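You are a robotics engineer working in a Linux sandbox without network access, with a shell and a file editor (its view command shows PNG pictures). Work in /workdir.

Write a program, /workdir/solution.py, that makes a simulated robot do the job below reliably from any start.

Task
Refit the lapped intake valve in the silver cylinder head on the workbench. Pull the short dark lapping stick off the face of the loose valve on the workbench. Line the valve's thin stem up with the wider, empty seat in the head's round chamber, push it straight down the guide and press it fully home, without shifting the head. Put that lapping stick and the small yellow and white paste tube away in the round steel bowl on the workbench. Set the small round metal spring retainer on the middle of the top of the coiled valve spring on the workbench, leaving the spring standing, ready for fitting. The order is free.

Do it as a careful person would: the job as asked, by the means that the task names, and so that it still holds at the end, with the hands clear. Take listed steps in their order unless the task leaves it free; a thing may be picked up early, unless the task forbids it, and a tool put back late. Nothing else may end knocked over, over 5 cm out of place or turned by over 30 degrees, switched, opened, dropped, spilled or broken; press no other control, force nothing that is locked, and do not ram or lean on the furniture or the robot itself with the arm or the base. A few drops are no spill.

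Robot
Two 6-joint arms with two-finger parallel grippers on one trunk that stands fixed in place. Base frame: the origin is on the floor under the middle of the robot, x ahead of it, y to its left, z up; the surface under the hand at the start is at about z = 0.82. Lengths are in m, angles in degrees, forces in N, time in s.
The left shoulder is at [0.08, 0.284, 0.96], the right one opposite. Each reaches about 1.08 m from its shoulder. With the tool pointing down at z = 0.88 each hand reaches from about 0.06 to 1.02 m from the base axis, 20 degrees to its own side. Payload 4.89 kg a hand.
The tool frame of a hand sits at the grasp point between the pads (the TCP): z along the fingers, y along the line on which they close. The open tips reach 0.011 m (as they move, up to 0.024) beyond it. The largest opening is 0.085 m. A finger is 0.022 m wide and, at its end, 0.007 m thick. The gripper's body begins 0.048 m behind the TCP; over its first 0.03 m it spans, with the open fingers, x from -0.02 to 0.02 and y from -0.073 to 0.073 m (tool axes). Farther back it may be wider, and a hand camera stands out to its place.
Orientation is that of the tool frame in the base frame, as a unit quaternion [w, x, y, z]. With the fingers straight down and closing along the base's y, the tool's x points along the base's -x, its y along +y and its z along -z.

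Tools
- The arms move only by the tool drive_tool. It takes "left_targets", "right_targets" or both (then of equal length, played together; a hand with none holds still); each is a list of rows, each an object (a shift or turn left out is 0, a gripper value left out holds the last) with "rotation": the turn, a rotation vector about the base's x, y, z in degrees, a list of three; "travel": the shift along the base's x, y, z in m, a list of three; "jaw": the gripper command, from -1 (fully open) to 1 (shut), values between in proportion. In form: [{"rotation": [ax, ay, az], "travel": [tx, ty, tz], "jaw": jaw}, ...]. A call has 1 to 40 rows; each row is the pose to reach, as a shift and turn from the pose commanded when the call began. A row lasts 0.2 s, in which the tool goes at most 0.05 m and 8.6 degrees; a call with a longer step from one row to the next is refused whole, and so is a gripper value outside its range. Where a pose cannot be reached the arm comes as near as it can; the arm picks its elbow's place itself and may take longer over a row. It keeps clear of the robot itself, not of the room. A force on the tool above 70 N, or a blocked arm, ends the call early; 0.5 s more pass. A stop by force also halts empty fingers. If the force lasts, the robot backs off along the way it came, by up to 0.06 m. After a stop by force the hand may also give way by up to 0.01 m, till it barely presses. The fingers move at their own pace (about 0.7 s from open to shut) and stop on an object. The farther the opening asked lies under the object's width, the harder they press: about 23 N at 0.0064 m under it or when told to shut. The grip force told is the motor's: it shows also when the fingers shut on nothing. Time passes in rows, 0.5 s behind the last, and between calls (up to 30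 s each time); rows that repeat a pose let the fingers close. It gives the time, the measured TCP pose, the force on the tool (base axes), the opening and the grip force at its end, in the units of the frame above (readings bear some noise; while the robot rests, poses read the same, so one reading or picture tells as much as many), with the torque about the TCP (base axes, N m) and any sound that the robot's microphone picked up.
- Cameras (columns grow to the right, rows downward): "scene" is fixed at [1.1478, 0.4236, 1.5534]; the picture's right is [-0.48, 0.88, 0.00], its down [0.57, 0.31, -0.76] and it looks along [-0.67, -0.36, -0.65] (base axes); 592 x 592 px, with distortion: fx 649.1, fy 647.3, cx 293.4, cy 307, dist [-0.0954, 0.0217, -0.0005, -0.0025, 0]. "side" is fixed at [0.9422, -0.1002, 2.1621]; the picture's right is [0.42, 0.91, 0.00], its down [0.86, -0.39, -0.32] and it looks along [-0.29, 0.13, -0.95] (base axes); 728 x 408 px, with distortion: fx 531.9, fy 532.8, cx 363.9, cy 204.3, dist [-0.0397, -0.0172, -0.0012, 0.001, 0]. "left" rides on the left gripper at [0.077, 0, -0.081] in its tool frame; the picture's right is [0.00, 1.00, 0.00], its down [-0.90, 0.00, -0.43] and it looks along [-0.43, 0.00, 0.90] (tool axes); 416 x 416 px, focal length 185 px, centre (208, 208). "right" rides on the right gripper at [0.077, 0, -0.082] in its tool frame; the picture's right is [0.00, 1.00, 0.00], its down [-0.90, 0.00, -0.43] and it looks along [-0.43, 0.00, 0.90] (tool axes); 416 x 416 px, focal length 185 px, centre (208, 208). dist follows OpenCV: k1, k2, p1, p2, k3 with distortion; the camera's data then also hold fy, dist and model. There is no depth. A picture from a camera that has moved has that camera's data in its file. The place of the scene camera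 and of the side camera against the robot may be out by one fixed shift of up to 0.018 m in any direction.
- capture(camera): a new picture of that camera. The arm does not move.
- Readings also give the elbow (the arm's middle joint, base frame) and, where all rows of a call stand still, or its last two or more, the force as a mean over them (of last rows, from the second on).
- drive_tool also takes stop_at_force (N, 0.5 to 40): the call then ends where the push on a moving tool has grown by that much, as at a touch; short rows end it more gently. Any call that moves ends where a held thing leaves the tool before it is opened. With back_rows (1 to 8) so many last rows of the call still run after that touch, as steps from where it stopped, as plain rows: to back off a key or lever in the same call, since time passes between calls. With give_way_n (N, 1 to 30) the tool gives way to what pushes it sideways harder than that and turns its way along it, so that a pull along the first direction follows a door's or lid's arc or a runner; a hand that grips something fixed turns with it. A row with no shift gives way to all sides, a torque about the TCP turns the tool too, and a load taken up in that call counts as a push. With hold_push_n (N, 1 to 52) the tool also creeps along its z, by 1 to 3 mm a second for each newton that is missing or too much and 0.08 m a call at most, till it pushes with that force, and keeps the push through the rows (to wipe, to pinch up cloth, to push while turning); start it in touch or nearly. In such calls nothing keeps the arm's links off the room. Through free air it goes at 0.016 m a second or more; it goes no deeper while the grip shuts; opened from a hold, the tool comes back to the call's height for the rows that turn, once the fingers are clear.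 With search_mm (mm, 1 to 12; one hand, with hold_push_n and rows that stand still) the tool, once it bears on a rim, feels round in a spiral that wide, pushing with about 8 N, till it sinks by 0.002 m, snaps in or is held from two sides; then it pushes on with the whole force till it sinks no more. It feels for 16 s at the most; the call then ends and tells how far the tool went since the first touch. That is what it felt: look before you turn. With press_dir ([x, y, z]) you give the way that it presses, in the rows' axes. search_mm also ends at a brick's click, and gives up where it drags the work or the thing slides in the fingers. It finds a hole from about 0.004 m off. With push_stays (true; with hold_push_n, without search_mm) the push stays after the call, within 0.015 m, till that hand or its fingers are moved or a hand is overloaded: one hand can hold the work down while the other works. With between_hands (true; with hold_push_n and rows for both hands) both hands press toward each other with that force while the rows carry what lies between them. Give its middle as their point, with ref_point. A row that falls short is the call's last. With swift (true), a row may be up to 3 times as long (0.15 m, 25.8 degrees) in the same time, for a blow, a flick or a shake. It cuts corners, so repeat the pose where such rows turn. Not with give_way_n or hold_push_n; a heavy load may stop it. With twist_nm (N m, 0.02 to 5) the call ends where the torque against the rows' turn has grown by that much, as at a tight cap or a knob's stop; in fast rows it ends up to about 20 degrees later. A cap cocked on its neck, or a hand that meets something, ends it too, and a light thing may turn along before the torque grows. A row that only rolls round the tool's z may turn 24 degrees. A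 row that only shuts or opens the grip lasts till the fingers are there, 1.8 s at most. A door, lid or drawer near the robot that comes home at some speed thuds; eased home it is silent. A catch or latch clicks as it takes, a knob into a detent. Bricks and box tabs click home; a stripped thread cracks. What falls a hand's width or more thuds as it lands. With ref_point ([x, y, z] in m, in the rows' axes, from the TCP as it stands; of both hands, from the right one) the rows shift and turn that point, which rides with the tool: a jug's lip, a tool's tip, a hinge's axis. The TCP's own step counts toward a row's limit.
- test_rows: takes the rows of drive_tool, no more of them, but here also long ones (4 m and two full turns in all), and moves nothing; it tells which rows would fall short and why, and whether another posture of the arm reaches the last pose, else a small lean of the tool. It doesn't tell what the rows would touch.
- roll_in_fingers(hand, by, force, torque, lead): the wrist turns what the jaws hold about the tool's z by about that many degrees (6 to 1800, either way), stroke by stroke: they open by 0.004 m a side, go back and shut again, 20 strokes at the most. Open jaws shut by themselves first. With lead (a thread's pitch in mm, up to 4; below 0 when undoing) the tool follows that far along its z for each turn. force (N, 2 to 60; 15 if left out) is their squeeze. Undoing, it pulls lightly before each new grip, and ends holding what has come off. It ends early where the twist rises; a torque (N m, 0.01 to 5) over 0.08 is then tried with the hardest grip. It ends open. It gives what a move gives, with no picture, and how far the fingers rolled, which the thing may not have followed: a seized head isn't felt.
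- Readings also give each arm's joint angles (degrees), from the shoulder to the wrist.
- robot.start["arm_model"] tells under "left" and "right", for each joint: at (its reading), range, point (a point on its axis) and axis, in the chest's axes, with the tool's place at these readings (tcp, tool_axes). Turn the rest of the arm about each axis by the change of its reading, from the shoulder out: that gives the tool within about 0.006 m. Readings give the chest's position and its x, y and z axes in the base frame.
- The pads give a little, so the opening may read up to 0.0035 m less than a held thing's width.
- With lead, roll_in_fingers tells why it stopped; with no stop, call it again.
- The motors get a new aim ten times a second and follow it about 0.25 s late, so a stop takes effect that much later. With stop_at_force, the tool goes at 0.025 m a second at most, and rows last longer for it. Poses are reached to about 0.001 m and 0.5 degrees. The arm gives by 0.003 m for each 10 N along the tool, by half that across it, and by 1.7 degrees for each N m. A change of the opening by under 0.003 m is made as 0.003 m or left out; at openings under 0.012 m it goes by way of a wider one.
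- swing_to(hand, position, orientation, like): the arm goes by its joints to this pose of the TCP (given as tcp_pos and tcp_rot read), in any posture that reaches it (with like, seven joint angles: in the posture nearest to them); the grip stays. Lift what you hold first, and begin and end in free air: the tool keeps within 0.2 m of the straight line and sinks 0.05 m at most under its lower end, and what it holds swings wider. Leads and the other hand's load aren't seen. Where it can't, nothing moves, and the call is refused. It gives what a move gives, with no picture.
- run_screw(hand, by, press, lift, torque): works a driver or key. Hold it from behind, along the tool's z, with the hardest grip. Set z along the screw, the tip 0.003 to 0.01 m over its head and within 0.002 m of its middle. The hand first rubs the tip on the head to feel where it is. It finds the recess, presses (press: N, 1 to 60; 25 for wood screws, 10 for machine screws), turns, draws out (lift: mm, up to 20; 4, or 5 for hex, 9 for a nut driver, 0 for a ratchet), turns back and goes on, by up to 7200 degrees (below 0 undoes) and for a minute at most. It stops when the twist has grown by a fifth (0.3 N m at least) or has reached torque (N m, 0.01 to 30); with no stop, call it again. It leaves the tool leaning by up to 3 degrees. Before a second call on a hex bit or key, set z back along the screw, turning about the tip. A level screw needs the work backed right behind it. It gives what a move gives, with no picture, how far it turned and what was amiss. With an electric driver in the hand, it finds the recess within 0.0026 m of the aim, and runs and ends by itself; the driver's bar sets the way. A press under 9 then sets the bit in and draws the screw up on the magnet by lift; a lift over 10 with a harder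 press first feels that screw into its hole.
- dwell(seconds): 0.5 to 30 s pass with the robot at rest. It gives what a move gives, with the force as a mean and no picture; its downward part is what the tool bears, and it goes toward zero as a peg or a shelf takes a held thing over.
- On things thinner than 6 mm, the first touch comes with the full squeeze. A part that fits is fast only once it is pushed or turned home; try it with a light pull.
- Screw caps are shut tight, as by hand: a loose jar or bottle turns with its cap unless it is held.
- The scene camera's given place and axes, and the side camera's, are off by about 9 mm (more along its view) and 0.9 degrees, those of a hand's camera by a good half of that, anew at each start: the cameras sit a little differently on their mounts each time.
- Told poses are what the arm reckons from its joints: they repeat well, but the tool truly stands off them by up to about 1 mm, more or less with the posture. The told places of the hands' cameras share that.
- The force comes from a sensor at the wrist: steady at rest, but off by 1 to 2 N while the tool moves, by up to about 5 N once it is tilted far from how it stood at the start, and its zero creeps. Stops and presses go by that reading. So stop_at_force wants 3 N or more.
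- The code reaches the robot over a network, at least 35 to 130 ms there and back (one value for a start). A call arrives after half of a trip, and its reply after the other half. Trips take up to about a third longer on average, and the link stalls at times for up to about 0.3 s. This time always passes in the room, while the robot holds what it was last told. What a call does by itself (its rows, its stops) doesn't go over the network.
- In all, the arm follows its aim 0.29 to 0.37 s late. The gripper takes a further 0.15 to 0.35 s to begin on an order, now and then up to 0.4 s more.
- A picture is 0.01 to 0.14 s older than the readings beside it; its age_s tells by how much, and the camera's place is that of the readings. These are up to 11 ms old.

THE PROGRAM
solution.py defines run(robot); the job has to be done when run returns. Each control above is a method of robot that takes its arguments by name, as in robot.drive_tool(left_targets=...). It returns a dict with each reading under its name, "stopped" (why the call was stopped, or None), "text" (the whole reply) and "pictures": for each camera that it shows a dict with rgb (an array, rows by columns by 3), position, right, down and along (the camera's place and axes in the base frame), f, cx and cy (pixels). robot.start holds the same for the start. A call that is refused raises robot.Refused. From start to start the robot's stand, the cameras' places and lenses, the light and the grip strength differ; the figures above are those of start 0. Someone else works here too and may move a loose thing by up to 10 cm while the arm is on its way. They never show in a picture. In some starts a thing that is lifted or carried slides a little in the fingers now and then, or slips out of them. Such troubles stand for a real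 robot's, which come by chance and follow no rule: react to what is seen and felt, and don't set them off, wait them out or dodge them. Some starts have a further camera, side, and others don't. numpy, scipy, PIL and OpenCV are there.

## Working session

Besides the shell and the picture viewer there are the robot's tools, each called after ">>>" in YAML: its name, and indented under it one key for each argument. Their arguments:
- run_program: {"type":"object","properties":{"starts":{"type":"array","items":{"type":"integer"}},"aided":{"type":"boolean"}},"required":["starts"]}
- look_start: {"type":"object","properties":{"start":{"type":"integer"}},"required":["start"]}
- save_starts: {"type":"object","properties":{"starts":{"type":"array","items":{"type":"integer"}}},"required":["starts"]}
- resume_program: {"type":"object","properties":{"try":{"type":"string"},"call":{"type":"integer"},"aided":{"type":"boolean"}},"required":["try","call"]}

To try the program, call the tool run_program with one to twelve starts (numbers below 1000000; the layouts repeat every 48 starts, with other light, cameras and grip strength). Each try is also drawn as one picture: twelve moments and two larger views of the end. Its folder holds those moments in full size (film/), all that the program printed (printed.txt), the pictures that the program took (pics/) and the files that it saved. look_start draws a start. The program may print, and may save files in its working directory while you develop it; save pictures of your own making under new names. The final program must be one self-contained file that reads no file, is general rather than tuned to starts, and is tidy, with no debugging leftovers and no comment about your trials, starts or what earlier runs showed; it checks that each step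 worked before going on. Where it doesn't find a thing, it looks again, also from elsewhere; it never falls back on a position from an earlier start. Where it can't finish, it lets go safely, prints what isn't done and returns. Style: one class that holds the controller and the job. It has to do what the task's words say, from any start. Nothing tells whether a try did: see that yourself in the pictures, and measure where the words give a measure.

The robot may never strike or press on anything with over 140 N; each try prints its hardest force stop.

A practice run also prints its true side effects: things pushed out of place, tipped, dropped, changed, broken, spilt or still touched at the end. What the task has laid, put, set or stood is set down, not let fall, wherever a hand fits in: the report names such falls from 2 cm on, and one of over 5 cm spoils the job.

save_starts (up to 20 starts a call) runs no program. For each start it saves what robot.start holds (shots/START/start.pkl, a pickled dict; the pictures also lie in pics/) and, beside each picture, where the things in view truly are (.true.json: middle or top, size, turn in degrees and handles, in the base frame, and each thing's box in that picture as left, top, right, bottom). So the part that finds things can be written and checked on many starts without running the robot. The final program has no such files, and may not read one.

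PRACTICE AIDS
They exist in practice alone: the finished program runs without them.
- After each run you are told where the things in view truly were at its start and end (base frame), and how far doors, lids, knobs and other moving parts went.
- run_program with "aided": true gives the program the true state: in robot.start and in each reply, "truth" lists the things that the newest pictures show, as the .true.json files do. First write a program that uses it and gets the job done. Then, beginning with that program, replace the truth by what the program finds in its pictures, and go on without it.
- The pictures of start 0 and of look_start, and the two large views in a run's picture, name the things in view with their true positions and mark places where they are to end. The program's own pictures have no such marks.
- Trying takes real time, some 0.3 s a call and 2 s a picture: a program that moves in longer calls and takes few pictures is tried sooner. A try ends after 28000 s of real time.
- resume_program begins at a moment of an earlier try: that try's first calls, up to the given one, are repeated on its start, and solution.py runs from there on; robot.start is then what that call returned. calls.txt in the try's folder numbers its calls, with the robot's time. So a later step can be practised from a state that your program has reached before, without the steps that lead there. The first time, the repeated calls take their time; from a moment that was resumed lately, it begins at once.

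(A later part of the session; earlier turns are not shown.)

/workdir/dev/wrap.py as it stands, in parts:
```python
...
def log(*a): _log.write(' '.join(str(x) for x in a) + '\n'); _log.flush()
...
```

>>> run_program:
  starts: [20,21,23,25,27,32,33,34,35,36]
  aided: true

```text
start 20: the program ran to its end; ended at 441 s after 209 calls; force stops 0; side effects: none; picture: runs/015_start20/film.png
truly, at the start (base frame, m): intake valve middle [0.585, 0.05, 0.835], turned -136.0 degrees; intake valve guide top [0.624, -0.108, 0.834], turned 15.0 degrees; lapping stick middle [0.648, 0.026, 0.829], turned -136.0 degrees; steel wash bowl middle [0.83, 0.01, 0.85], turned -90.0 degrees; valve paste tube middle [0.529, -0.27, 0.829], turned 10.0 degrees; spring retainer middle [0.43, 0.19, 0.823], turned -90.0 degrees; valve spring middle [0.55, 0.23, 0.838], turned -90.0 degrees; exhaust valve middle [0.63, -0.133, 0.867], turned 15.0 degrees; cylinder head middle [0.615, -0.119, 0.865], turned 15.0 degrees; tube cap middle [0.499, -0.27, 0.83], turned 10.0 degrees; steel valve tray middle [0.75, 0.21, 0.842], turned -84.0 degrees; wire brush middle [0.658, -0.359, 0.828], turned -110.0 degrees; cotton rag middle [0.578, 0.426, 0.821], its own corners [[0.47, 0.532, 0.822], [0.471, 0.317, 0.822], [0.689, 0.318, 0.821], [0.685, 0.538, 0.822]], 98% lying open
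truly, at the end (base frame, m): intake valve middle [0.508, 0.1, 0.828], turned -52.0 degrees; intake valve guide top [0.624, -0.108, 0.834], turned 15.0 degrees; lapping stick middle [0.758, 0.046, 0.828], turned 113.0 degrees; steel wash bowl middle [0.83, 0.01, 0.85], turned -90.0 degrees; valve paste tube middle [0.529, -0.27, 0.829], turned 10.0 degrees; spring retainer middle [0.43, 0.19, 0.823], turned -90.0 degrees; valve spring middle [0.55, 0.23, 0.838], turned -90.0 degrees; bottle cap middle [0.35, -0.75, 1.019], turned -90.0 degrees; labelled petrol bottle middle [0.35, -0.75, 0.921], turned -90.0 degrees; cotton rag middle [0.578, 0.426, 0.821], its own corners [[0.47, 0.532, 0.822], [0.471, 0.317, 0.822], [0.689, 0.318, 0.821], [0.685, 0.538, 0.822]], 98% lying open; paint brush middle [0.55, -0.63, 0.827], turned -70.0 degrees; tube cap middle [0.499, -0.27, 0.83], turned 10.0 degrees; wire brush middle [0.658, -0.359, 0.828], turned -110.0 degrees
truly, parts that move: left workbench drawer slides from 0 (shut) to 320 (open) mm: 0 at the start, 0 to 0 on the way, 0 at the end
scenario stick_bowl
t=257 Trouble: injected drop of the stick.
t=282 Trouble: a place is out of the right hand's reach.
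t=358 Trouble: a place is out of the right hand's reach.
t=383 Trouble: a place is out of the right hand's reach.
t=408 Trouble: a place is out of the right hand's reach.
t=433 Trouble: a place is out of the right hand's reach.
t=441 Not done: the stick is not in the bowl.

start 21: the program ran to its end; ended at 608 s after 282 calls; force stops 0; side effects: none; picture: runs/015_start21/film.png
truly, at the start (base frame, m): intake valve middle [0.585, 0.1, 0.835], turned -136.0 degrees; intake valve guide top [0.624, -0.058, 0.834], turned 15.0 degrees; lapping stick middle [0.648, 0.076, 0.829], turned -136.0 degrees; steel wash bowl middle [0.83, 0.06, 0.85], turned -90.0 degrees; valve paste tube middle [0.529, -0.22, 0.829], turned 10.0 degrees; spring retainer middle [0.43, 0.24, 0.823], turned -90.0 degrees; valve spring middle [0.55, 0.28, 0.838], turned -90.0 degrees; exhaust valve middle [0.63, -0.083, 0.867], turned 15.0 degrees; cylinder head middle [0.615, -0.069, 0.865], turned 15.0 degrees; tube cap middle [0.499, -0.22, 0.83], turned 10.0 degrees; wire brush middle [0.658, -0.309, 0.828], turned -110.0 degrees; steel valve tray middle [0.75, 0.26, 0.842], turned -84.0 degrees; cotton rag middle [0.578, 0.476, 0.821], its own corners [[0.47, 0.583, 0.822], [0.471, 0.367, 0.822], [0.689, 0.368, 0.821], [0.685, 0.588, 0.822]], 98% lying open
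truly, at the end (base frame, m): intake valve middle [0.512, 0.12, 0.827], turned 78.0 degrees; intake valve guide top [0.624, -0.058, 0.834], turned 15.0 degrees; lapping stick middle [0.819, 0.077, 0.832], turned -58.0 degrees; steel wash bowl middle [0.83, 0.06, 0.85], turned -90.0 degrees; valve paste tube middle [0.529, -0.22, 0.829], turned 10.0 degrees; spring retainer middle [0.43, 0.24, 0.823], turned -90.0 degrees; valve spring middle [0.55, 0.28, 0.838], turned -90.0 degrees; cylinder head middle [0.615, -0.069, 0.865], turned 15.0 degrees; exhaust valve middle [0.63, -0.083, 0.867], turned 15.0 degrees; steel valve tray middle [0.75, 0.26, 0.842], turned -84.0 degrees; tube cap middle [0.499, -0.22, 0.83], turned 10.0 degrees; cotton rag middle [0.578, 0.476, 0.821], its own corners [[0.47, 0.583, 0.822], [0.471, 0.367, 0.822], [0.689, 0.368, 0.821], [0.685, 0.588, 0.822]], 98% lying open
truly, parts that move: right workbench drawer slides from 0 (shut) to 320 (open) mm: 0 at the start, 0 to 0 on the way, 0 at the end; left workbench drawer slides from 0 (shut) to 320 (open) mm: 0 at the start, 0 to 0 on the way, 0 at the end
scenario valve_port
t=343 Trouble: injected drop of the valve.
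t=452 Trouble: injected drop of the valve.
t=571 Trouble: injected drop of the valve.
t=608 Trouble: a place is out of the right hand's reach.
t=608 Trouble: a place is out of the right hand's reach.
t=608 Trouble: a place is out of the right hand's reach.
t=608 Trouble: a place is out of the right hand's reach.
t=608 Trouble: a place is out of the right hand's reach.
t=608 Trouble: a place is out of the right hand's reach.
t=608 Trouble: a place is out of the right hand's reach.
t=608 Trouble: a place is out of the right hand's reach.
t=608 Trouble: a place is out of the right hand's reach.
t=608 Trouble: a place is out of the right hand's reach.
t=608 Trouble: a place is out of the right hand's reach.
t=608 Trouble: a place is out of the right hand's reach.
t=608 Trouble: a place is out of the right hand's reach.
t=608 Trouble: a place is out of the right hand's reach.
t=608 Trouble: a place is out of the right hand's reach.
t=608 Not done: the valve is not home in the head.

start 23: the program ran to its end; ended at 382 s after 181 calls; force stops 0; side effects: none; picture: runs/015_start23/film.png
truly, at the start (base frame, m): intake valve middle [0.585, 0.05, 0.835], turned -136.0 degrees; intake valve guide top [0.624, -0.108, 0.834], turned 15.0 degrees; lapping stick middle [0.648, 0.026, 0.829], turned -136.0 degrees; steel wash bowl middle [0.83, 0.01, 0.85], turned -90.0 degrees; valve paste tube middle [0.529, -0.27, 0.829], turned 10.0 degrees; spring retainer middle [0.43, 0.19, 0.823], turned -90.0 degrees; valve spring middle [0.55, 0.23, 0.838], turned -90.0 degrees; exhaust valve middle [0.63, -0.133, 0.867], turned 15.0 degrees; cylinder head middle [0.615, -0.119, 0.865], turned 15.0 degrees; tube cap middle [0.499, -0.27, 0.83],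 turned 10.0 degrees; cotton rag middle [0.578, 0.426, 0.821], its own corners [[0.47, 0.533, 0.822], [0.471, 0.317, 0.822], [0.689, 0.318, 0.821], [0.685, 0.538, 0.822]], 98% lying open; steel valve tray middle [0.75, 0.21, 0.842], turned -84.0 degrees
truly, at the end (base frame, m): intake valve middle [0.585, 0.05, 0.835], turned -136.0 degrees; intake valve guide top [0.624, -0.108, 0.834], turned 15.0 degrees; lapping stick middle [0.648, 0.026, 0.829], turned -136.0 degrees; steel wash bowl middle [0.83, 0.01, 0.85], turned -90.0 degrees; valve paste tube middle [0.529, -0.27, 0.829], turned 10.0 degrees; spring retainer middle [0.55, 0.23, 0.859], turned -90.0 degrees; valve spring middle [0.55, 0.23, 0.838], turned -90.0 degrees; bottle cap middle [0.35, -0.75, 1.019], turned -90.0 degrees; labelled petrol bottle middle [0.35, -0.75, 0.921], turned -90.0 degrees; cotton rag middle [0.578, 0.426, 0.821], its own corners [[0.47, 0.533, 0.822], [0.471, 0.317, 0.822], [0.689, 0.318, 0.821], [0.685, 0.538, 0.822]], 98% lying open; paint brush middle [0.55, -0.63, 0.827], turned -70.0 degrees; tube cap middle [0.499, -0.27, 0.83], turned 10.0 degrees; wire brush middle [0.658, -0.359, 0.828], turned -110.0 degrees
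truly, parts that move: right workbench drawer slides from 0 (shut) to 320 (open) mm: 0 at the start, 0 to 0 on the way, 0 at the end; left workbench drawer slides from 0 (shut) to 320 (open) mm: 0 at the start, 0 to 0 on the way, 0 at the end
scenario retainer_way
t=238 Trouble: injected drop of the retainer.
t=267 Trouble: the retainer slipped out of the left hand.
t=296 Trouble: injected drop of the retainer.
t=330 Trouble: injected drop of the retainer.
t=382 All is done.

start 25: the program ran to its end; ended at 450 s after 232 calls; force stops 0; side effects: spring retainer tipped; picture: runs/015_start25/film.png
truly, at the start (base frame, m): intake valve middle [0.585, 0.0, 0.835], turned -136.0 degrees; intake valve guide top [0.624, -0.158, 0.834], turned 15.0 degrees; lapping stick middle [0.648, -0.024, 0.829], turned -136.0 degrees; steel wash bowl middle [0.83, -0.04, 0.85], turned -90.0 degrees; valve paste tube middle [0.529, -0.32, 0.829], turned 10.0 degrees; spring retainer middle [0.43, 0.14, 0.823], turned -90.0 degrees; valve spring middle [0.55, 0.18, 0.838], turned -90.0 degrees; exhaust valve middle [0.63, -0.183, 0.867], turned 15.0 degrees; cylinder head middle [0.615, -0.169, 0.865], turned 15.0 degrees; tube cap middle [0.499, -0.32, 0.83], turned 10.0 degrees; steel valve tray middle [0.75, 0.16, 0.842], turned -84.0 degrees; cotton rag middle [0.578, 0.376, 0.821], its own corners [[0.47, 0.482, 0.822], [0.471, 0.267, 0.822], [0.689, 0.268, 0.821], [0.685, 0.488, 0.822]], 98% lying open; wire brush middle [0.658, -0.409, 0.828], turned -110.0 degrees
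truly, at the end (base frame, m): intake valve middle [0.585, 0.0, 0.835], turned -136.0 degrees; intake valve guide top [0.624, -0.158, 0.834], turned 15.0 degrees; lapping stick middle [0.648, -0.024, 0.829], turned -136.0 degrees; steel wash bowl middle [0.83, -0.04, 0.85], turned -90.0 degrees; valve paste tube middle [0.529, -0.32, 0.829], turned 10.0 degrees; spring retainer middle [0.4, 0.1, 0.823], turned 45.0 degrees; valve spring middle [0.55, 0.18, 0.838], turned -90.0 degrees; tube cap middle [0.499, -0.32, 0.83], turned 10.0 degrees; labelled petrol bottle middle [0.35, -0.8, 0.921], turned -90.0 degrees; cotton rag middle [0.578, 0.376, 0.821], its own corners [[0.47, 0.482, 0.822], [0.471, 0.267, 0.822], [0.689, 0.268, 0.821], [0.685, 0.488, 0.822]], 98% lying open; paint brush middle [0.55, -0.68, 0.827], turned -70.0 degrees; wire brush middle [0.658, -0.409, 0.828], turned -110.0 degrees
truly, parts that move: left workbench drawer slides from 0 (shut) to 320 (open) mm: 0 at the start, 0 to 0 on the way, 0 at the end
scenario retainer_way
t=231 Trouble: injected drop of the retainer.
t=269 Trouble: the left hand missed the retainer.
t=313 Trouble: injected drop of the retainer.
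t=347 Trouble: injected drop of the retainer.
t=397 Trouble: a place is out of the left hand's reach.
t=444 Trouble: a place is out of the left hand's reach.
t=450 Not done: the retainer is not on the spring.

start 27: the program ran to its end; ended at 352 s after 172 calls; force stops 0; side effects: none; picture: runs/015_start27/film.png
truly, at the start (base frame, m): intake valve middle [0.585, 0.1, 0.835], turned -136.0 degrees; intake valve guide top [0.624, -0.058, 0.834], turned 15.0 degrees; lapping stick middle [0.648, 0.076, 0.829], turned -136.0 degrees; steel wash bowl middle [0.83, 0.06, 0.85], turned -90.0 degrees; valve paste tube middle [0.529, -0.22, 0.829], turned 10.0 degrees; spring retainer middle [0.43, 0.24, 0.823], turned -90.0 degrees; valve spring middle [0.55, 0.28, 0.838], turned -90.0 degrees; exhaust valve middle [0.63, -0.083, 0.867], turned 15.0 degrees; cylinder head middle [0.615, -0.069, 0.865], turned 15.0 degrees; tube cap middle [0.499, -0.22, 0.83], turned 10.0 degrees; wire brush middle [0.658, -0.309, 0.828], turned -110.0 degrees; cotton rag middle [0.578, 0.476, 0.821], its own corners [[0.47, 0.582, 0.822], [0.471, 0.367, 0.822], [0.689, 0.368, 0.821], [0.685, 0.588, 0.822]], 98% lying open; steel valve tray middle [0.75, 0.26, 0.842], turned -84.0 degrees
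truly, at the end (base frame, m): intake valve middle [0.585, 0.1, 0.835], turned -136.0 degrees; lapping stick middle [0.648, 0.076, 0.829], turned -136.0 degrees; steel wash bowl middle [0.83, 0.06, 0.85], turned -90.0 degrees; valve paste tube middle [0.529, -0.22, 0.829], turned 10.0 degrees; spring retainer middle [0.557, 0.305, 0.823], turned -160.0 degrees; valve spring middle [0.55, 0.28, 0.838], turned -90.0 degrees; bottle cap middle [0.35, -0.7, 1.019], turned -90.0 degrees; labelled petrol bottle middle [0.35, -0.7, 0.921], turned -90.0 degrees; paint brush middle [0.55, -0.58, 0.827], turned -70.0 degrees; cotton rag middle [0.578, 0.476, 0.821], its own corners [[0.47, 0.582, 0.822], [0.471, 0.367, 0.822], [0.689, 0.368, 0.821], [0.685, 0.588, 0.822]], 98% lying open; tube cap middle [0.499, -0.22, 0.83], turned 10.0 degrees; wire brush middle [0.658, -0.309, 0.828], turned -110.0 degrees
truly, parts that move: left workbench drawer slides from 0 (shut) to 320 (open) mm: 0 at the start, 0 to 0 on the way, 0 at the end
scenario retainer_way
t=233 Trouble: injected drop of the retainer.
t=261 Trouble: injected drop of the retainer.
t=282 Trouble: injected drop of the retainer.
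t=306 Trouble: the retainer has been moved.
t=327 Trouble: the retainer has been moved.
t=348 Trouble: the retainer has been moved.
t=352 Not done: the retainer is not on the spring.

start 32: the program ran to its end; ended at 1133 s after 569 calls; force stops 0; side effects: bench intake valve was not pressed home; picture: runs/015_start32/film.png
truly, at the start (base frame, m): intake valve middle [0.585, 0.0, 0.835], turned -136.0 degrees; intake valve guide top [0.624, -0.158, 0.834], turned 15.0 degrees; lapping stick middle [0.648, -0.024, 0.829], turned -136.0 degrees; steel wash bowl middle [0.83, -0.04, 0.85], turned -90.0 degrees; valve paste tube middle [0.529, -0.32, 0.829], turned 10.0 degrees; spring retainer middle [0.43, 0.14, 0.823], turned -90.0 degrees; valve spring middle [0.55, 0.18, 0.838], turned -90.0 degrees; exhaust valve middle [0.63, -0.183, 0.867], turned 15.0 degrees; cylinder head middle [0.615, -0.169, 0.865], turned 15.0 degrees; tube cap middle [0.499, -0.32, 0.83], turned 10.0 degrees; wire brush middle [0.658, -0.409, 0.828], turned -110.0 degrees; cotton rag middle [0.578, 0.376, 0.821], its own corners [[0.47, 0.482, 0.822], [0.471, 0.267, 0.822], [0.689, 0.268, 0.821], [0.685, 0.488, 0.822]], 98% lying open; oil can middle [0.87, -0.45, 0.913], turned 70.0 degrees; steel valve tray middle [0.75, 0.16, 0.842], turned -84.0 degrees
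truly, at the end (base frame, m): intake valve middle [0.503, -0.072, 0.828], turned -40.0 degrees; lapping stick middle [0.821, -0.021, 0.832], turned 107.0 degrees; steel wash bowl middle [0.83, -0.04, 0.85], turned -90.0 degrees; valve paste tube middle [0.529, -0.32, 0.829], turned 10.0 degrees; spring retainer middle [0.43, 0.14, 0.823], turned -90.0 degrees; valve spring middle [0.55, 0.18, 0.838], turned -90.0 degrees; bottle cap middle [0.35, -0.8, 1.019], turned -90.0 degrees; tube cap middle [0.499, -0.32, 0.83], turned 10.0 degrees; labelled petrol bottle middle [0.35, -0.8, 0.921], turned -90.0 degrees; cotton rag middle [0.578, 0.376, 0.821], its own corners [[0.47, 0.482, 0.822], [0.471, 0.267, 0.822], [0.689, 0.268, 0.821], [0.685, 0.488, 0.822]], 98% lying open; paint brush middle [0.55, -0.68, 0.827], turned -70.0 degrees; wire brush middle [0.658, -0.409, 0.828], turned -110.0 degrees
truly, parts that move: left workbench drawer slides from 0 (shut) to 320 (open) mm: 0 at the start, 0 to 0 on the way, 0 at the end; right workbench drawer slides from 0 (shut) to 320 (open) mm: 0 at the start, 0 to 0 on the way, 0 at the end
scenario valve_way
t=240 Trouble: the valve and stick slipped out of the left hand.
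t=263 Trouble: the valve and stick slipped out of the left hand.
t=264 Trouble: stopped in row 1 (left hand): the held thing left the tool; the commanded pose is now the measured one.
t=395 Trouble: the valve slipped out of the right hand.
t=497 Trouble: injected drop of the valve.
t=644 Trouble: the valve was not found.
t=792 Trouble: the valve was not found.
t=947 Trouble: the valve was not found.
t=1127 Trouble: the valve was not found.
t=1132 Not done: the valve is not home in the head.

start 33: the program ran to its end; ended at 412 s after 181 calls; force stops 0; side effects: none; picture: runs/015_start33/film.png
truly, at the start (base frame, m): intake valve middle [0.585, 0.05, 0.835], turned -136.0 degrees; intake valve guide top [0.624, -0.108, 0.834], turned 15.0 degrees; lapping stick middle [0.648, 0.026, 0.829], turned -136.0 degrees; steel wash bowl middle [0.83, 0.01, 0.85], turned -90.0 degrees; valve paste tube middle [0.529, -0.27, 0.829], turned 10.0 degrees; spring retainer middle [0.43, 0.19, 0.823], turned -90.0 degrees; valve spring middle [0.55, 0.23, 0.838], turned -90.0 degrees; exhaust valve middle [0.63, -0.133, 0.867], turned 15.0 degrees; cylinder head middle [0.615, -0.119, 0.865], turned 15.0 degrees; tube cap middle [0.499, -0.27, 0.83], turned 10.0 degrees; wire brush middle [0.658, -0.359, 0.828], turned -110.0 degrees; steel valve tray middle [0.75, 0.21, 0.842], turned -84.0 degrees; cotton rag middle [0.578, 0.426, 0.821], its own corners [[0.47, 0.532, 0.822], [0.471, 0.317, 0.822], [0.689, 0.318, 0.821], [0.685, 0.538, 0.822]], 98% lying open
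truly, at the end (base frame, m): intake valve middle [0.447, 0.12, 0.827], turned -53.0 degrees; intake valve guide top [0.624, -0.108, 0.834], turned 15.0 degrees; lapping stick middle [0.723, 0.063, 0.828], turned 95.0 degrees; steel wash bowl middle [0.83, 0.01, 0.85], turned -90.0 degrees; valve paste tube middle [0.529, -0.27, 0.829], turned 10.0 degrees; spring retainer middle [0.43, 0.19, 0.823], turned -90.0 degrees; valve spring middle [0.55, 0.23, 0.838], turned -90.0 degrees; labelled petrol bottle middle [0.35, -0.75, 0.921], turned -90.0 degrees; cotton rag middle [0.578, 0.426, 0.821], its own corners [[0.47, 0.532, 0.822], [0.471, 0.317, 0.822], [0.689, 0.318, 0.821], [0.685, 0.538, 0.822]], 98% lying open; paint brush middle [0.55, -0.63, 0.827], turned -70.0 degrees; tube cap middle [0.499, -0.27, 0.83], turned 10.0 degrees; wire brush middle [0.658, -0.359, 0.828], turned -110.0 degrees
scenario stick_bowl
t=263 Trouble: injected drop of the stick.
t=295 Trouble: the right hand cannot get at the stick.
t=331 Trouble: the right hand cannot get at the stick.
t=354 Trouble: the right hand cannot get at the stick.
t=382 Trouble: the right hand cannot get at the stick.
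t=406 Trouble: the right hand cannot get at the stick.
t=412 Not done: the stick is not in the bowl.

start 34: the program ran to its end; ended at 419 s after 169 calls; force stops 0; side effects: none; picture: runs/015_start34/film.png
truly, at the start (base frame, m): intake valve middle [0.585, 0.05, 0.835], turned -136.0 degrees; intake valve guide top [0.624, -0.108, 0.834], turned 15.0 degrees; lapping stick middle [0.648, 0.026, 0.829], turned -136.0 degrees; steel wash bowl middle [0.83, 0.01, 0.85], turned -90.0 degrees; valve paste tube middle [0.529, -0.27, 0.829], turned 10.0 degrees; spring retainer middle [0.43, 0.19, 0.823], turned -90.0 degrees; valve spring middle [0.55, 0.23, 0.838], turned -90.0 degrees; tube cap middle [0.499, -0.27, 0.83], turned 10.0 degrees; exhaust valve middle [0.63, -0.133, 0.867], turned 15.0 degrees; cylinder head middle [0.615, -0.119, 0.865], turned 15.0 degrees; wire brush middle [0.658, -0.359, 0.828], turned -110.0 degrees; cotton rag middle [0.578, 0.426, 0.821], its own corners [[0.47, 0.532, 0.822], [0.471, 0.317, 0.822], [0.689, 0.318, 0.821], [0.685, 0.538, 0.822]], 98% lying open; steel valve tray middle [0.75, 0.21, 0.842], turned -84.0 degrees
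truly, at the end (base frame, m): intake valve middle [0.585, 0.05, 0.835], turned -136.0 degrees; lapping stick middle [0.648, 0.026, 0.829], turned -136.0 degrees; steel wash bowl middle [0.832, 0.016, 0.85], turned -88.0 degrees; valve paste tube middle [0.589, 0.081, 0.823], turned -178.0 degrees; spring retainer middle [0.43, 0.19, 0.823], turned -90.0 degrees; valve spring middle [0.55, 0.23, 0.838], turned -90.0 degrees; labelled petrol bottle middle [0.35, -0.75, 0.921], turned -90.0 degrees; cotton rag middle [0.578, 0.426, 0.821], its own corners [[0.47, 0.532, 0.822], [0.471, 0.317, 0.822], [0.689, 0.318, 0.821], [0.685, 0.538, 0.822]], 98% lying open; paint brush middle [0.55, -0.63, 0.827], turned -70.0 degrees; wire brush middle [0.658, -0.359, 0.828], turned -110.0 degrees
truly, parts that move: left workbench drawer slides from 0 (shut) to 320 (open) mm: 0 at the start, 0 to 0 on the way, 0 at the end
scenario tube_bowl
t=246 Trouble: injected drop of the tube.
t=285 Trouble: injected drop of the tube.
t=317 Trouble: the right hand cannot get at the tube.
t=359 Trouble: injected drop of the tube.
t=408 Trouble: the right hand fell short of its goal.
t=410 Trouble: the right hand fell short of its goal.
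t=413 Trouble: the tube slipped out of the right hand.
t=419 Not done: the paste tube is not in the bowl.

start 35: the program ran to its end; ended at 576 s after 319 calls; force stops 0; side effects: none; picture: runs/015_start35/film.png
truly, at the start (base frame, m): intake valve middle [0.585, 0.05, 0.835], turned -136.0 degrees; intake valve guide top [0.624, -0.108, 0.834], turned 15.0 degrees; lapping stick middle [0.648, 0.026, 0.829], turned -136.0 degrees; steel wash bowl middle [0.83, 0.01, 0.85], turned -90.0 degrees; valve paste tube middle [0.529, -0.27, 0.829], turned 10.0 degrees; spring retainer middle [0.43, 0.19, 0.823], turned -90.0 degrees; valve spring middle [0.55, 0.23, 0.838], turned -90.0 degrees; exhaust valve middle [0.63, -0.133, 0.867], turned 15.0 degrees; cylinder head middle [0.615, -0.119, 0.865], turned 15.0 degrees; tube cap middle [0.499, -0.27, 0.83], turned 10.0 degrees; steel valve tray middle [0.75, 0.21, 0.842], turned -84.0 degrees; cotton rag middle [0.578, 0.426, 0.821], its own corners [[0.47, 0.532, 0.822], [0.471, 0.317, 0.822], [0.689, 0.318, 0.821], [0.685, 0.538, 0.822]], 98% lying open; wire brush middle [0.658, -0.359, 0.828], turned -110.0 degrees
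truly, at the end (base frame, m): intake valve middle [0.506, 0.1, 0.828], turned -56.0 degrees; intake valve guide top [0.624, -0.108, 0.834], turned 15.0 degrees; lapping stick middle [0.702, 0.057, 0.828], turned -81.0 degrees; steel wash bowl middle [0.83, 0.01, 0.85], turned -90.0 degrees; valve paste tube middle [0.529, -0.27, 0.829], turned 10.0 degrees; spring retainer middle [0.43, 0.19, 0.823], turned -90.0 degrees; valve spring middle [0.55, 0.23, 0.838], turned -90.0 degrees; bottle cap middle [0.35, -0.75, 1.019], turned -90.0 degrees; labelled petrol bottle middle [0.35, -0.75, 0.921], turned -90.0 degrees; cotton rag middle [0.578, 0.426, 0.821], its own corners [[0.47, 0.532, 0.822], [0.471, 0.317, 0.822], [0.689, 0.318, 0.821], [0.685, 0.538, 0.822]], 98% lying open; paint brush middle [0.55, -0.63, 0.827], turned -70.0 degrees; tube cap middle [0.499, -0.27, 0.83], turned 10.0 degrees; spray can middle [0.3, -0.83, 1.411], turned 175.0 degrees; wire brush middle [0.658, -0.359, 0.828], turned -110.0 degrees
truly, parts that move: right workbench drawer slides from 0 (shut) to 320 (open) mm: 0 at the start, 0 to 0 on the way, 0 at the end; left workbench drawer slides from 0 (shut) to 320 (open) mm: 0 at the start, 0 to 0 on the way, 0 at the end
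scenario stick_bowl
t=256 Trouble: injected drop of the stick.
t=423 Trouble: the stick was not found.
t=430 Trouble: the valve slipped out of the left hand.
t=431 Trouble: stopped in row 1 (left hand): the held thing left the tool; the commanded pose is now the measured one.
t=471 Trouble: the stick has been moved.
t=504 Trouble: the stick has been moved.
t=567 Trouble: the stick has been moved.
t=576 Not done: the stick is not in the bowl.

start 36: the program ran to its end; ended at 720 s after 340 calls; force stops 0; side effects: none; picture: runs/015_start36/film.png
truly, at the start (base frame, m): intake valve middle [0.585, 0.05, 0.835], turned -136.0 degrees; intake valve guide top [0.624, -0.108, 0.834], turned 15.0 degrees; lapping stick middle [0.648, 0.026, 0.829], turned -136.0 degrees; steel wash bowl middle [0.83, 0.01, 0.85], turned -90.0 degrees; valve paste tube middle [0.529, -0.27, 0.829], turned 10.0 degrees; spring retainer middle [0.43, 0.19, 0.823], turned -90.0 degrees; valve spring middle [0.55, 0.23, 0.838], turned -90.0 degrees; exhaust valve middle [0.63, -0.133, 0.867], turned 15.0 degrees; cylinder head middle [0.615, -0.119, 0.865], turned 15.0 degrees; wire brush middle [0.658, -0.359, 0.828], turned -110.0 degrees; tube cap middle [0.499, -0.27, 0.83], turned 10.0 degrees; cotton rag middle [0.578, 0.426, 0.821], its own corners [[0.47, 0.532, 0.822], [0.471, 0.317, 0.822], [0.689, 0.318, 0.821], [0.685, 0.538, 0.822]], 98% lying open; oil can middle [0.87, -0.4, 0.913], turned 70.0 degrees; steel valve tray middle [0.75, 0.21, 0.842], turned -84.0 degrees
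truly, at the end (base frame, m): intake valve middle [0.624, -0.108, 0.867], turned -79.0 degrees; intake valve guide top [0.624, -0.108, 0.834], turned 15.0 degrees; lapping stick middle [0.822, 0.028, 0.831], turned -61.0 degrees; steel wash bowl middle [0.83, 0.01, 0.85], turned -90.0 degrees; valve paste tube middle [0.529, -0.27, 0.829], turned 10.0 degrees; spring retainer middle [0.43, 0.19, 0.823], turned -90.0 degrees; valve spring middle [0.55, 0.23, 0.838], turned -90.0 degrees; bottle cap middle [0.35, -0.75, 1.019], turned -90.0 degrees; labelled petrol bottle middle [0.35, -0.75, 0.921], turned -90.0 degrees; cotton rag middle [0.578, 0.426, 0.821], its own corners [[0.47, 0.532, 0.822], [0.471, 0.317, 0.822], [0.689, 0.318, 0.821], [0.685, 0.538, 0.822]], 98% lying open; paint brush middle [0.55, -0.63, 0.827], turned -70.0 degrees; tube cap middle [0.499, -0.27, 0.83], turned 10.0 degrees; wire brush middle [0.658, -0.359, 0.828], turned -110.0 degrees
truly, parts that move: left workbench drawer slides from 0 (shut) to 320 (open) mm: 0 at the start, 0 to 0 on the way, 0 at the end; right workbench drawer slides from 0 (shut) to 320 (open) mm: 0 at the start, 0 to 0 on the way, 0 at the end
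scenario valve_port
t=350 Trouble: injected drop of the valve.
t=469 Trouble: injected drop of the valve.
t=582 Trouble: injected drop of the valve.
t=720 All is done.
```

```bash
cd /workdir; grep -h "^cpu" runs/015*/log.txt | tr '\n' ' '
```

```text
cpu 142.71551162799997 MB 240.7 cpu 138.014117042 MB 236.98 cpu 120.45041662099999 MB 235.856 cpu 136.56371305300001 MB 237.816 cpu 121.98651519299999 MB 240.644 cpu 233.106018709 MB 254.716 cpu 120.873377171 MB 240.112 cpu 129.789908675 MB 239.848 cpu 161.25712339999998 MB 243.772 cpu 143.126891465 MB 241.812 
```

```bash
cd /workdir && cat > dev/lg.sh <<'E'
#!/bin/sh
# lg.sh run from-pattern nth lines
awk -v p="$2" -v n="$3" '$0 ~ p {c++} c>=n' /workdir/runs/$1/log.txt | grep -v "TEXT \['stopped in row [0-9]* ([a-z]* hand): the force on the tool ch\|<park\|^find \|^pick_up\|^fallen_on\|^clear_hands\|      pic " | sed 's/ e \[[^]]*\]//; s/  */ /g' | cut -c1-150 | head -$4
E
chmod +x dev/lg.sh; for s in 20 33 35; do echo == $s; dev/lg.sh 015_start$s INJECT 1 52; done
```

```text
== 20
INJECT [732.2 41.6 903.6] yaw -163
 #98 jaws right 27.5 -> 27.3 F [0.7, -0.4, -0.2]
PRINT Trouble: injected drop of the stick.
 #99 t=258 R [767.8 51.9 960. ] yaw 17 lean 1 F [0.5, 0.1, -1.1] w 27.6 back_off<attempt
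put_away stick
in_bowl right stick
 #102 t=268 R [829.8 -68.4 980.1] yaw -90 lean 0 F [0.2, -0.8, -0.2] w 27.3 travel<look_down
 MOVED lapping stick [0.594, 0.114, 0.853] -> [0.758, 0.046, 0.828] 113.0 92
 spot bowl 27 0.56 [830.4 11.1 880. ] yaw 0
 found bowl [830.4 11.1 880. ] yaw 0
 spot stick 27 0.39 [857.2 -46.4 832. ] yaw 4 | 0.38 [792.4 -40.9 832. ] yaw 168
 -> False
 -> False
 #105 t=273 R [752.4 45.6 933.9] yaw 0 lean 0 F [0.8, 0.3, -0.1] w 27.3 travel<look_down
 #106 t=274 R [751.6 44.4 925. ] yaw -0 lean 0 F [-0.2, 0.3, -0.3] w 27.3 travel<look_down
 spot stick 28 0.51 [732. 92.4 828.7] yaw -172 | 0.49 [714. 89.7 829. ] yaw -170
 #109 t=277 R [751.5 44.4 933.4] yaw -0 lean 0 F [0.9, -0.1, -0.1] w 27.3 travel<look_down
 #110 t=280 R [804.6 31.4 933. ] yaw -60 lean 0 F [-0.1, 0.2, -0.6] w 27.3 travel<look_down
 #111 t=281 R [803.5 30.9 925.3] yaw -60 lean 0 F [-0.1, 0.7, -0.1] w 27.3 travel<look_down
 spot stick 29 0.49 [834. 84.8 829. ] yaw 27 | 0.47 [780.1 57.7 828.9] yaw -154
PRINT Trouble: a place is out of the right hand's reach.
 #114 t=284 R [803.2 31. 964.9] yaw -60 lean 0 F [0.7, 0.1, -1.0] w 27.3 back_off<attempt
lay_aside left
 #116 t=290 L [533.7 134.8 871.3] yaw -10 lean 45 F [0.1, -1.2, -1.2] w 4.8 travel<lay_aside
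 #117 t=292 L [510.6 100.2 872.7] yaw 0 lean 10 F [0.3, 0.2, -0.7] w 4.8 travel<lay_aside
 #118 t=295 L [510.6 100.3 845.6] yaw 0 lean 10 F [1.0, 0.1, 0.6] w 4.8 TOUCH lay_aside<g
 #119 jaws left 12.8 -> 12.9 F [-0.1, 0.1, 0.2]
 #120 t=298 L [504. 100.1 884.7] yaw 0 lean 10 F [0.0, 0.3, -0.7] w 12.9 back_off<lay_aside
put_away stick
in_bowl right stick
 #122 t=306 R [829.6 -65.9 980.2] yaw -90 lean 0 F [0.2, -0.3, -1.2] w 27.3 travel<look_down
 MOVED intake valve [0.527, 0.126, 0.853] -> [0.508, 0.1, 0.828] -52.0 81
 spot bowl 30 0.56 [830.6 11.1 880. ] yaw 0
 found bowl [830.6 11.1 880. ] yaw 0
 spot stick 30 0.39 [792.3 -40.9 832.1] yaw 167 | 0.38 [865.2 -42.2 832. ] yaw 10
 -> False
 -> False
 #125 t=312 R [732.5 50.4 933.8] yaw 0 lean 0 F [0.1, 0.7, -0.8] w 27.3 travel<look_down
 #126 t=313 R [731.3 50. 924.9] yaw 0 lean 0 F [0.5, -0.5, 0.0] w 27.3 travel<look_down
 spot stick 31 0.57 [706.7 89.5 829. ] yaw -174 | 0.53 [700.5 121.6 829. ] yaw -87
 #129 t=316 R [731.7 49.9 933.6] yaw 0 lean 0 F [-0.3, -0.4, -0.7] w 27.3 travel<look_down
 #130 t=317 R [807.3 55.2 932.7] yaw -30 lean 0 F [-0.1, -0.3, -1.0] w 27.3 travel<look_down
 #131 t=318 R [807. 53.8 925.9] yaw -30 lean 0 F [-0.3, 0.3, 0.2] w 27.3 travel<look_down
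 spot stick 32 0.49 [771.1 40.2 829. ] yaw -141 | 0.46 [725.7 104.4 829.1] yaw -176
 #134 t=321 R [807.2 53.8 933.2] yaw -30 lean 0 F [1.0, -0.3, -1.3] w 27.3 travel<look_down
 #135 t=323 R [732. 50.5 933.6] yaw -0 lean 0 F [0.5, 0.4, -0.1] w 27.3 travel<look_down
 #136 t=324 R [732. 50.7 925.6] yaw 0 lean 0 F [0.4, -0.2, 0.3] w 27.3 travel<look_down
 spot stick 33 0.48 [721.3 112.5 829.3] yaw -174 | 0.45 [759.7 119.8 829. ] yaw 13
 #139 t=327 R [732. 49.9 933.1] yaw 0 lean 0 F [-0.1, -0.1, -1.1] w 27.3 travel<look_down
 #140 t=330 R [793.6 49.6 933.6] yaw -60 lean 0 F [-0.3, 0.3, -0.6] w 27.3 travel<look_down
 #141 t=331 R [793.9 49.6 925.4] yaw -60 lean 0 F [0.2, 0.2, -0.2] w 27.3 travel<look_down
 spot stick 34 0.53 [813.9 70.5 829.2] yaw -173 | 0.46 [799.6 63.3 829.1] yaw -165
== 33
INJECT [704. 39.1 903.4] yaw -165
 #98 jaws right 27.8 -> 28.5 F [-0.7, 0.5, 0.9]
PRINT Trouble: injected drop of the stick.
 #99 t=264 R [740.3 49. 960.6] yaw 15 lean 1 F [-0.6, 0.3, 0.5] w 28.5 back_off<attempt
put_away stick
 -> False
 #102 t=274 R [804.2 9.7 963.4] yaw -30 lean 1 F [-0.7, 0.0, 1.0] w 28.5 travel<look_down
 #103 t=275 R [803.1 8.9 925.7] yaw -30 lean 0 F [-0.4, 0.2, 0.8] w 28.5 travel<look_down
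 MOVED lapping stick [0.533, 0.095, 0.852] -> [0.723, 0.063, 0.828] 95.0 92
 spot stick 27 0.78 [689.7 61.5 829. ] yaw -176 | 0.46 [771.3 96.4 828.9] yaw -171
 #106 t=278 R [803.5 9. 933.4] yaw -30 lean 0 F [-0.4, 0.3, -0.1] w 28.5 travel<look_down
 #107 t=279 R [799.8 63.9 933.7] yaw -0 lean 0 F [-0.9, -0.7, 1.3] w 28.5 travel<look_down
 #108 t=280 R [800.4 64.1 924. ] yaw 0 lean 0 F [-0.4, 0.1, 0.5] w 28.5 travel<look_down
 spot stick 28 0.80 [689.7 61.3 829. ] yaw -176 | 0.47 [750. 65.2 829.3] yaw 4
 found stick [689.7 61.3 829. ] yaw -176
fetch_out right stick
 #111 t=283 R [800.6 64. 934.8] yaw -0 lean 0 F [0.0, 0.2, 0.3] w 28.5 travel<fetch_out
 #113 t=290 R [739. 64.5 935.1] yaw -176 lean 15 F [0.1, -0.3, -0.5] w 28.5 travel<fetch_out
 #114 t=292 R [738.8 64.3 885.3] yaw -176 lean 15 F [-0.8, 0.4, 0.5] w 28.5 travel<fetch_out
 #115 t=293 R [739.9 64.9 884. ] yaw -176 lean 15 F [-0.4, 0.0, 0.6] w 28.5 TOUCH fetch_out<g
 #116 t=294 R [739.2 64.5 884.8] yaw -176 lean 15 F [-0.4, 0.3, -0.3] w 28.5 back_off<fetch_out
 #117 t=295 R [739. 64.4 885.7] yaw -177 lean 15 F [-0.3, 0.1, -0.4] w 28.5 fetch_out<g
PRINT Trouble: the right hand cannot get at the stick.
 #118 t=296 R [728.2 63.3 923.9] yaw -176 lean 15 F [-0.2, 0.1, -0.6] w 28.5 back_off<attempt
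lay_aside left
 #122 t=305 L [473.8 115.1 871. ] yaw -9 lean 45 F [-0.9, 1.3, -1.5] w 4.8 travel<lay_aside
 #123 t=307 L [450.6 120.2 872.2] yaw 0 lean 10 F [0.1, 0.5, -0.4] w 4.8 travel<lay_aside
 #124 t=310 L [450.7 119.7 845.8] yaw 0 lean 10 F [0.1, 0.2, 0.0] w 4.8 TOUCH lay_aside<g
 #125 jaws left 12.8 -> 12.9 F [-0.6, 0.7, 0.4]
 #126 t=312 L [444.4 120.4 885.4] yaw 0 lean 10 F [0.1, 0.2, -0.8] w 12.9 back_off<lay_aside
put_away stick
 -> False
 #128 t=321 R [800.2 62.9 963.5] yaw 0 lean 0 F [-0.3, 0.1, 0.5] w 28.5 travel<look_down
 #129 t=323 R [800.6 63.9 924.3] yaw 0 lean 0 F [-0.6, 0.1, 0.7] w 28.5 travel<look_down
 MOVED intake valve [0.467, 0.107, 0.853] -> [0.447, 0.12, 0.827] -53.0 82
 spot stick 29 0.82 [689.8 61.5 829. ] yaw -177 | 0.46 [739. 111.2 829. ] yaw -175
 found stick [689.8 61.5 829. ] yaw -177
fetch_out right stick
 #132 t=326 R [800.5 64.2 934.2] yaw 0 lean 0 F [-0.7, 0.3, 0.3] w 28.5 travel<fetch_out
 #133 t=327 R [739.7 64.1 934.7] yaw 3 lean 15 F [-0.3, 0.2, -0.1] w 28.5 travel<fetch_out
 #134 t=328 R [738.5 64.8 885.9] yaw 3 lean 15 F [-0.6, -0.5, 0.4] w 28.5 travel<fetch_out
 #135 t=330 R [740. 65.2 883.8] yaw 3 lean 15 F [-1.0, 0.0, 0.4] w 28.5 TOUCH fetch_out<g
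 #136 t=331 R [738.6 64.9 885. ] yaw 3 lean 15 F [-0.5, 0.2, -0.2] w 28.5 back_off<fetch_out
 #137 t=331 R [738.9 63.8 886. ] yaw 3 lean 15 F [-0.4, 0.1, -0.8] w 28.5 fetch_out<g
PRINT Trouble: the right hand cannot get at the stick.
 #138 t=332 R [728.8 64.2 924.3] yaw 3 lean 15 F [-0.4, 0.3, -0.2] w 28.5 back_off<attempt
put_away stick
 -> False
 #141 t=343 R [800.3 63.3 964.2] yaw -0 lean 0 F [-0.6, -0.1, 0.7] w 28.5 travel<look_down
 #142 t=344 R [801.4 62.7 925.1] yaw 0 lean 0 F [-0.3, 0.0, 0.7] w 28.5 travel<look_down
 spot stick 30 0.83 [689.5 61.5 829. ] yaw -177 | 0.50 [760.4 91.1 828.9] yaw -171
 found stick [689.5 61.5 829. ] yaw -177
== 35
INJECT [723.4 46.7 902.6] yaw -165
 #98 jaws right 27.5 -> 27.5 F [-0.6, -0.2, -0.6]
PRINT Trouble: injected drop of the stick.
 #99 t=257 R [760.1 56.6 959.4] yaw 15 lean 1 F [0.6, 0.2, -0.6] w 27.5 back_off<attempt
put_away stick
in_bowl right stick
 #102 t=268 R [830.7 -67.4 980. ] yaw -90 lean 0 F [-0.7, -0.3, -0.3] w 27.5 travel<look_down
 MOVED lapping stick [0.592, 0.113, 0.853] -> [0.702, 0.057, 0.828] -81.0 92
 spot bowl 27 0.94 [830.4 9.6 880. ] yaw 0
 found bowl [830.4 9.6 880. ] yaw 0
 spot stick 27 0.42 [792.5 -41.6 832.1] yaw 170 | 0.40 [855.8 -48.5 831.9] yaw -2
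 -> False
 -> False
 #105 t=273 R [747. 45.1 934.1] yaw 0 lean 0 F [-0.6, -0.1, 0.1] w 27.5 travel<look_down
 #106 t=274 R [747. 45.1 925.2] yaw -0 lean 0 F [0.2, 0.0, -0.1] w 27.5 travel<look_down
 spot stick 28 0.56 [699.9 125.5 829. ] yaw -85 | 0.51 [708.2 89.7 828.9] yaw -172
 #109 t=277 R [747.1 45.3 933. ] yaw -0 lean 0 F [0.2, 0.2, 0.0] w 27.5 travel<look_down
 #110 t=280 R [735.5 92.1 933.3] yaw -60 lean 0 F [-0.6, 0.0, -0.4] w 27.5 travel<look_down
 #111 t=281 R [735.6 92.9 925. ] yaw -60 lean 0 F [-0.6, 0.3, -0.4] w 27.5 travel<look_down
 spot stick 29 0.54 [672.8 90.4 829.3] yaw -89 | 0.43 [673.3 136.3 829.1] yaw 88
 #114 t=285 R [749.4 124.8 924.3] yaw 0 lean 0 F [-0.8, -0.3, -0.3] w 27.5 travel<look_down
 spot stick 30 0.56 [665.5 61.6 828.9] yaw 179 | 0.55 [735.4 65. 828.9] yaw 6
 #117 t=288 R [749.4 124.7 933.3] yaw 0 lean 0 F [-0.5, -0.4, -0.4] w 27.5 travel<look_down
 #118 t=289 R [776.3 60.7 933.2] yaw 0 lean 0 F [-0.4, 0.0, -0.7] w 27.5 travel<look_down
 #119 t=290 R [776.5 61.1 924.9] yaw -0 lean 0 F [-0.4, -0.3, -0.2] w 27.5 travel<look_down
 spot stick 31 0.50 [666.8 63.3 828.9] yaw 178 | 0.47 [673.6 106.4 829. ] yaw -87
 #122 t=293 R [776.3 61. 933.2] yaw -0 lean 0 F [0.3, 0.0, -0.3] w 27.5 travel<look_down
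 #123 t=296 R [ 762.1 -20. 1039.7] yaw -60 lean 0 F [-0.3, 0.0, -0.4] w 27.5 travel<look_down
 spot stick 32 0.51 [ 572.9 -116. 828.9] yaw -175 | 0.50 [777.7 -25.1 828.9] yaw -91
 #126 t=300 R [ 518.3 -226.1 963.5] yaw -60 lean 0 F [-0.4, 0.3, -0.1] w 27.5 travel<look_down
 #127 t=301 R [ 518.4 -226.7 924.7] yaw -60 lean 0 F [-0.6, -0.2, -0.2] w 27.5 travel<look_down
 spot stick 33 0.45 [ 592.2 -110.2 829. ] yaw 102 | 0.42 [ 572.6 -182.5 829. ] yaw 158
 #130 t=304 R [ 523.4 -246.6 925.3] yaw -60 lean 0 F [-0.3, 0.5, -0.7] w 27.5 travel<look_down
 spot stick 34 0.46 [ 599.7 -152.9 829. ] yaw -79 | 0.42 [ 643. -198.2 829. ] yaw -77
 #133 t=307 R [ 518.8 -226.7 924.8] yaw -60 lean 0 F [-0.2, 0.0, -0.2] w 27.5 travel<look_down
 spot stick 35 0.47 [ 589.6 -192.2 828.9] yaw 166 | 0.44 [ 576.1 -184.5 828.7] yaw 159
 #136 t=310 R [ 518.1 -226.9 963.5] yaw -60 lean 0 F [0.3, -0.1, -0.9] w 27.5 travel<look_down
 #137 t=312 R [ 718. -270.5 962.3] yaw -0 lean 0 F [-0.4, -0.5, -0.9] w 27.5 travel<look_down
 #138 t=314 R [ 716.8 -269.7 925.6] yaw -0 lean 0 F [-0.1, -0.2, 0.6] w 27.5 travel<look_down
 spot stick 36 0.58 [ 672.8 -164.1 828.9] yaw 18 | 0.49 [ 673.4 -275.3 828.8] yaw 72
 #141 t=317 R [ 717. -269.8 933.3] yaw -0 lean 0 F [0.0, -0.2, -0.7] w 27.5 travel<look_down
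 #142 t=319 R [845. -29. 933.6] yaw -30 lean 0 F [-0.6, -0.1, 0.0] w 27.5 travel<look_down
 #143 t=320 R [844.8 -29.9 924.3] yaw -30 lean 0 F [-0.1, -0.1, 0.0] w 27.5 travel<look_down
 spot stick 37 0.41 [769.7 29. 829.1] yaw 95 | 0.39 [832.6 74. 829. ] yaw 155
 #146 t=323 R [844.5 -30. 932.7] yaw -30 lean 0 F [-0.3, 0.0, -0.6] w 27.5 travel<look_down
 #147 t=324 R [ 836.9 -115.1 934.2] yaw 0 lean 0 F [-0.3, 0.2, 0.2] w 27.5 travel<look_down
 #148 t=325 R [ 837. -115. 925.2] yaw 0 lean 0 F [0.2, 0.1, -0.1] w 27.5 travel<look_down
 spot stick 38 0.50 [793. -44.3 829.3] yaw 170 | 0.49 [816.5 -53.6 829. ] yaw -169
 #151 t=328 R [ 892.3 -129.8 924.8] yaw -0 lean 0 F [-0.4, 0.4, 0.1] w 27.5 travel<look_down
 spot stick 39 0.47 [847.2 -43.4 828.6] yaw -158 | 0.41 [818. -54.6 829.1] yaw -164
 #154 t=335 R [ 901.3 -146.8 924.8] yaw -120 lean 0 F [-0.7, -0.2, 0.2] w 27.5 travel<look_down
 spot stick 40 0.52 [861.7 -38.3 829.1] yaw 25 | 0.51 [824.2 -60.6 829. ] yaw -144
```

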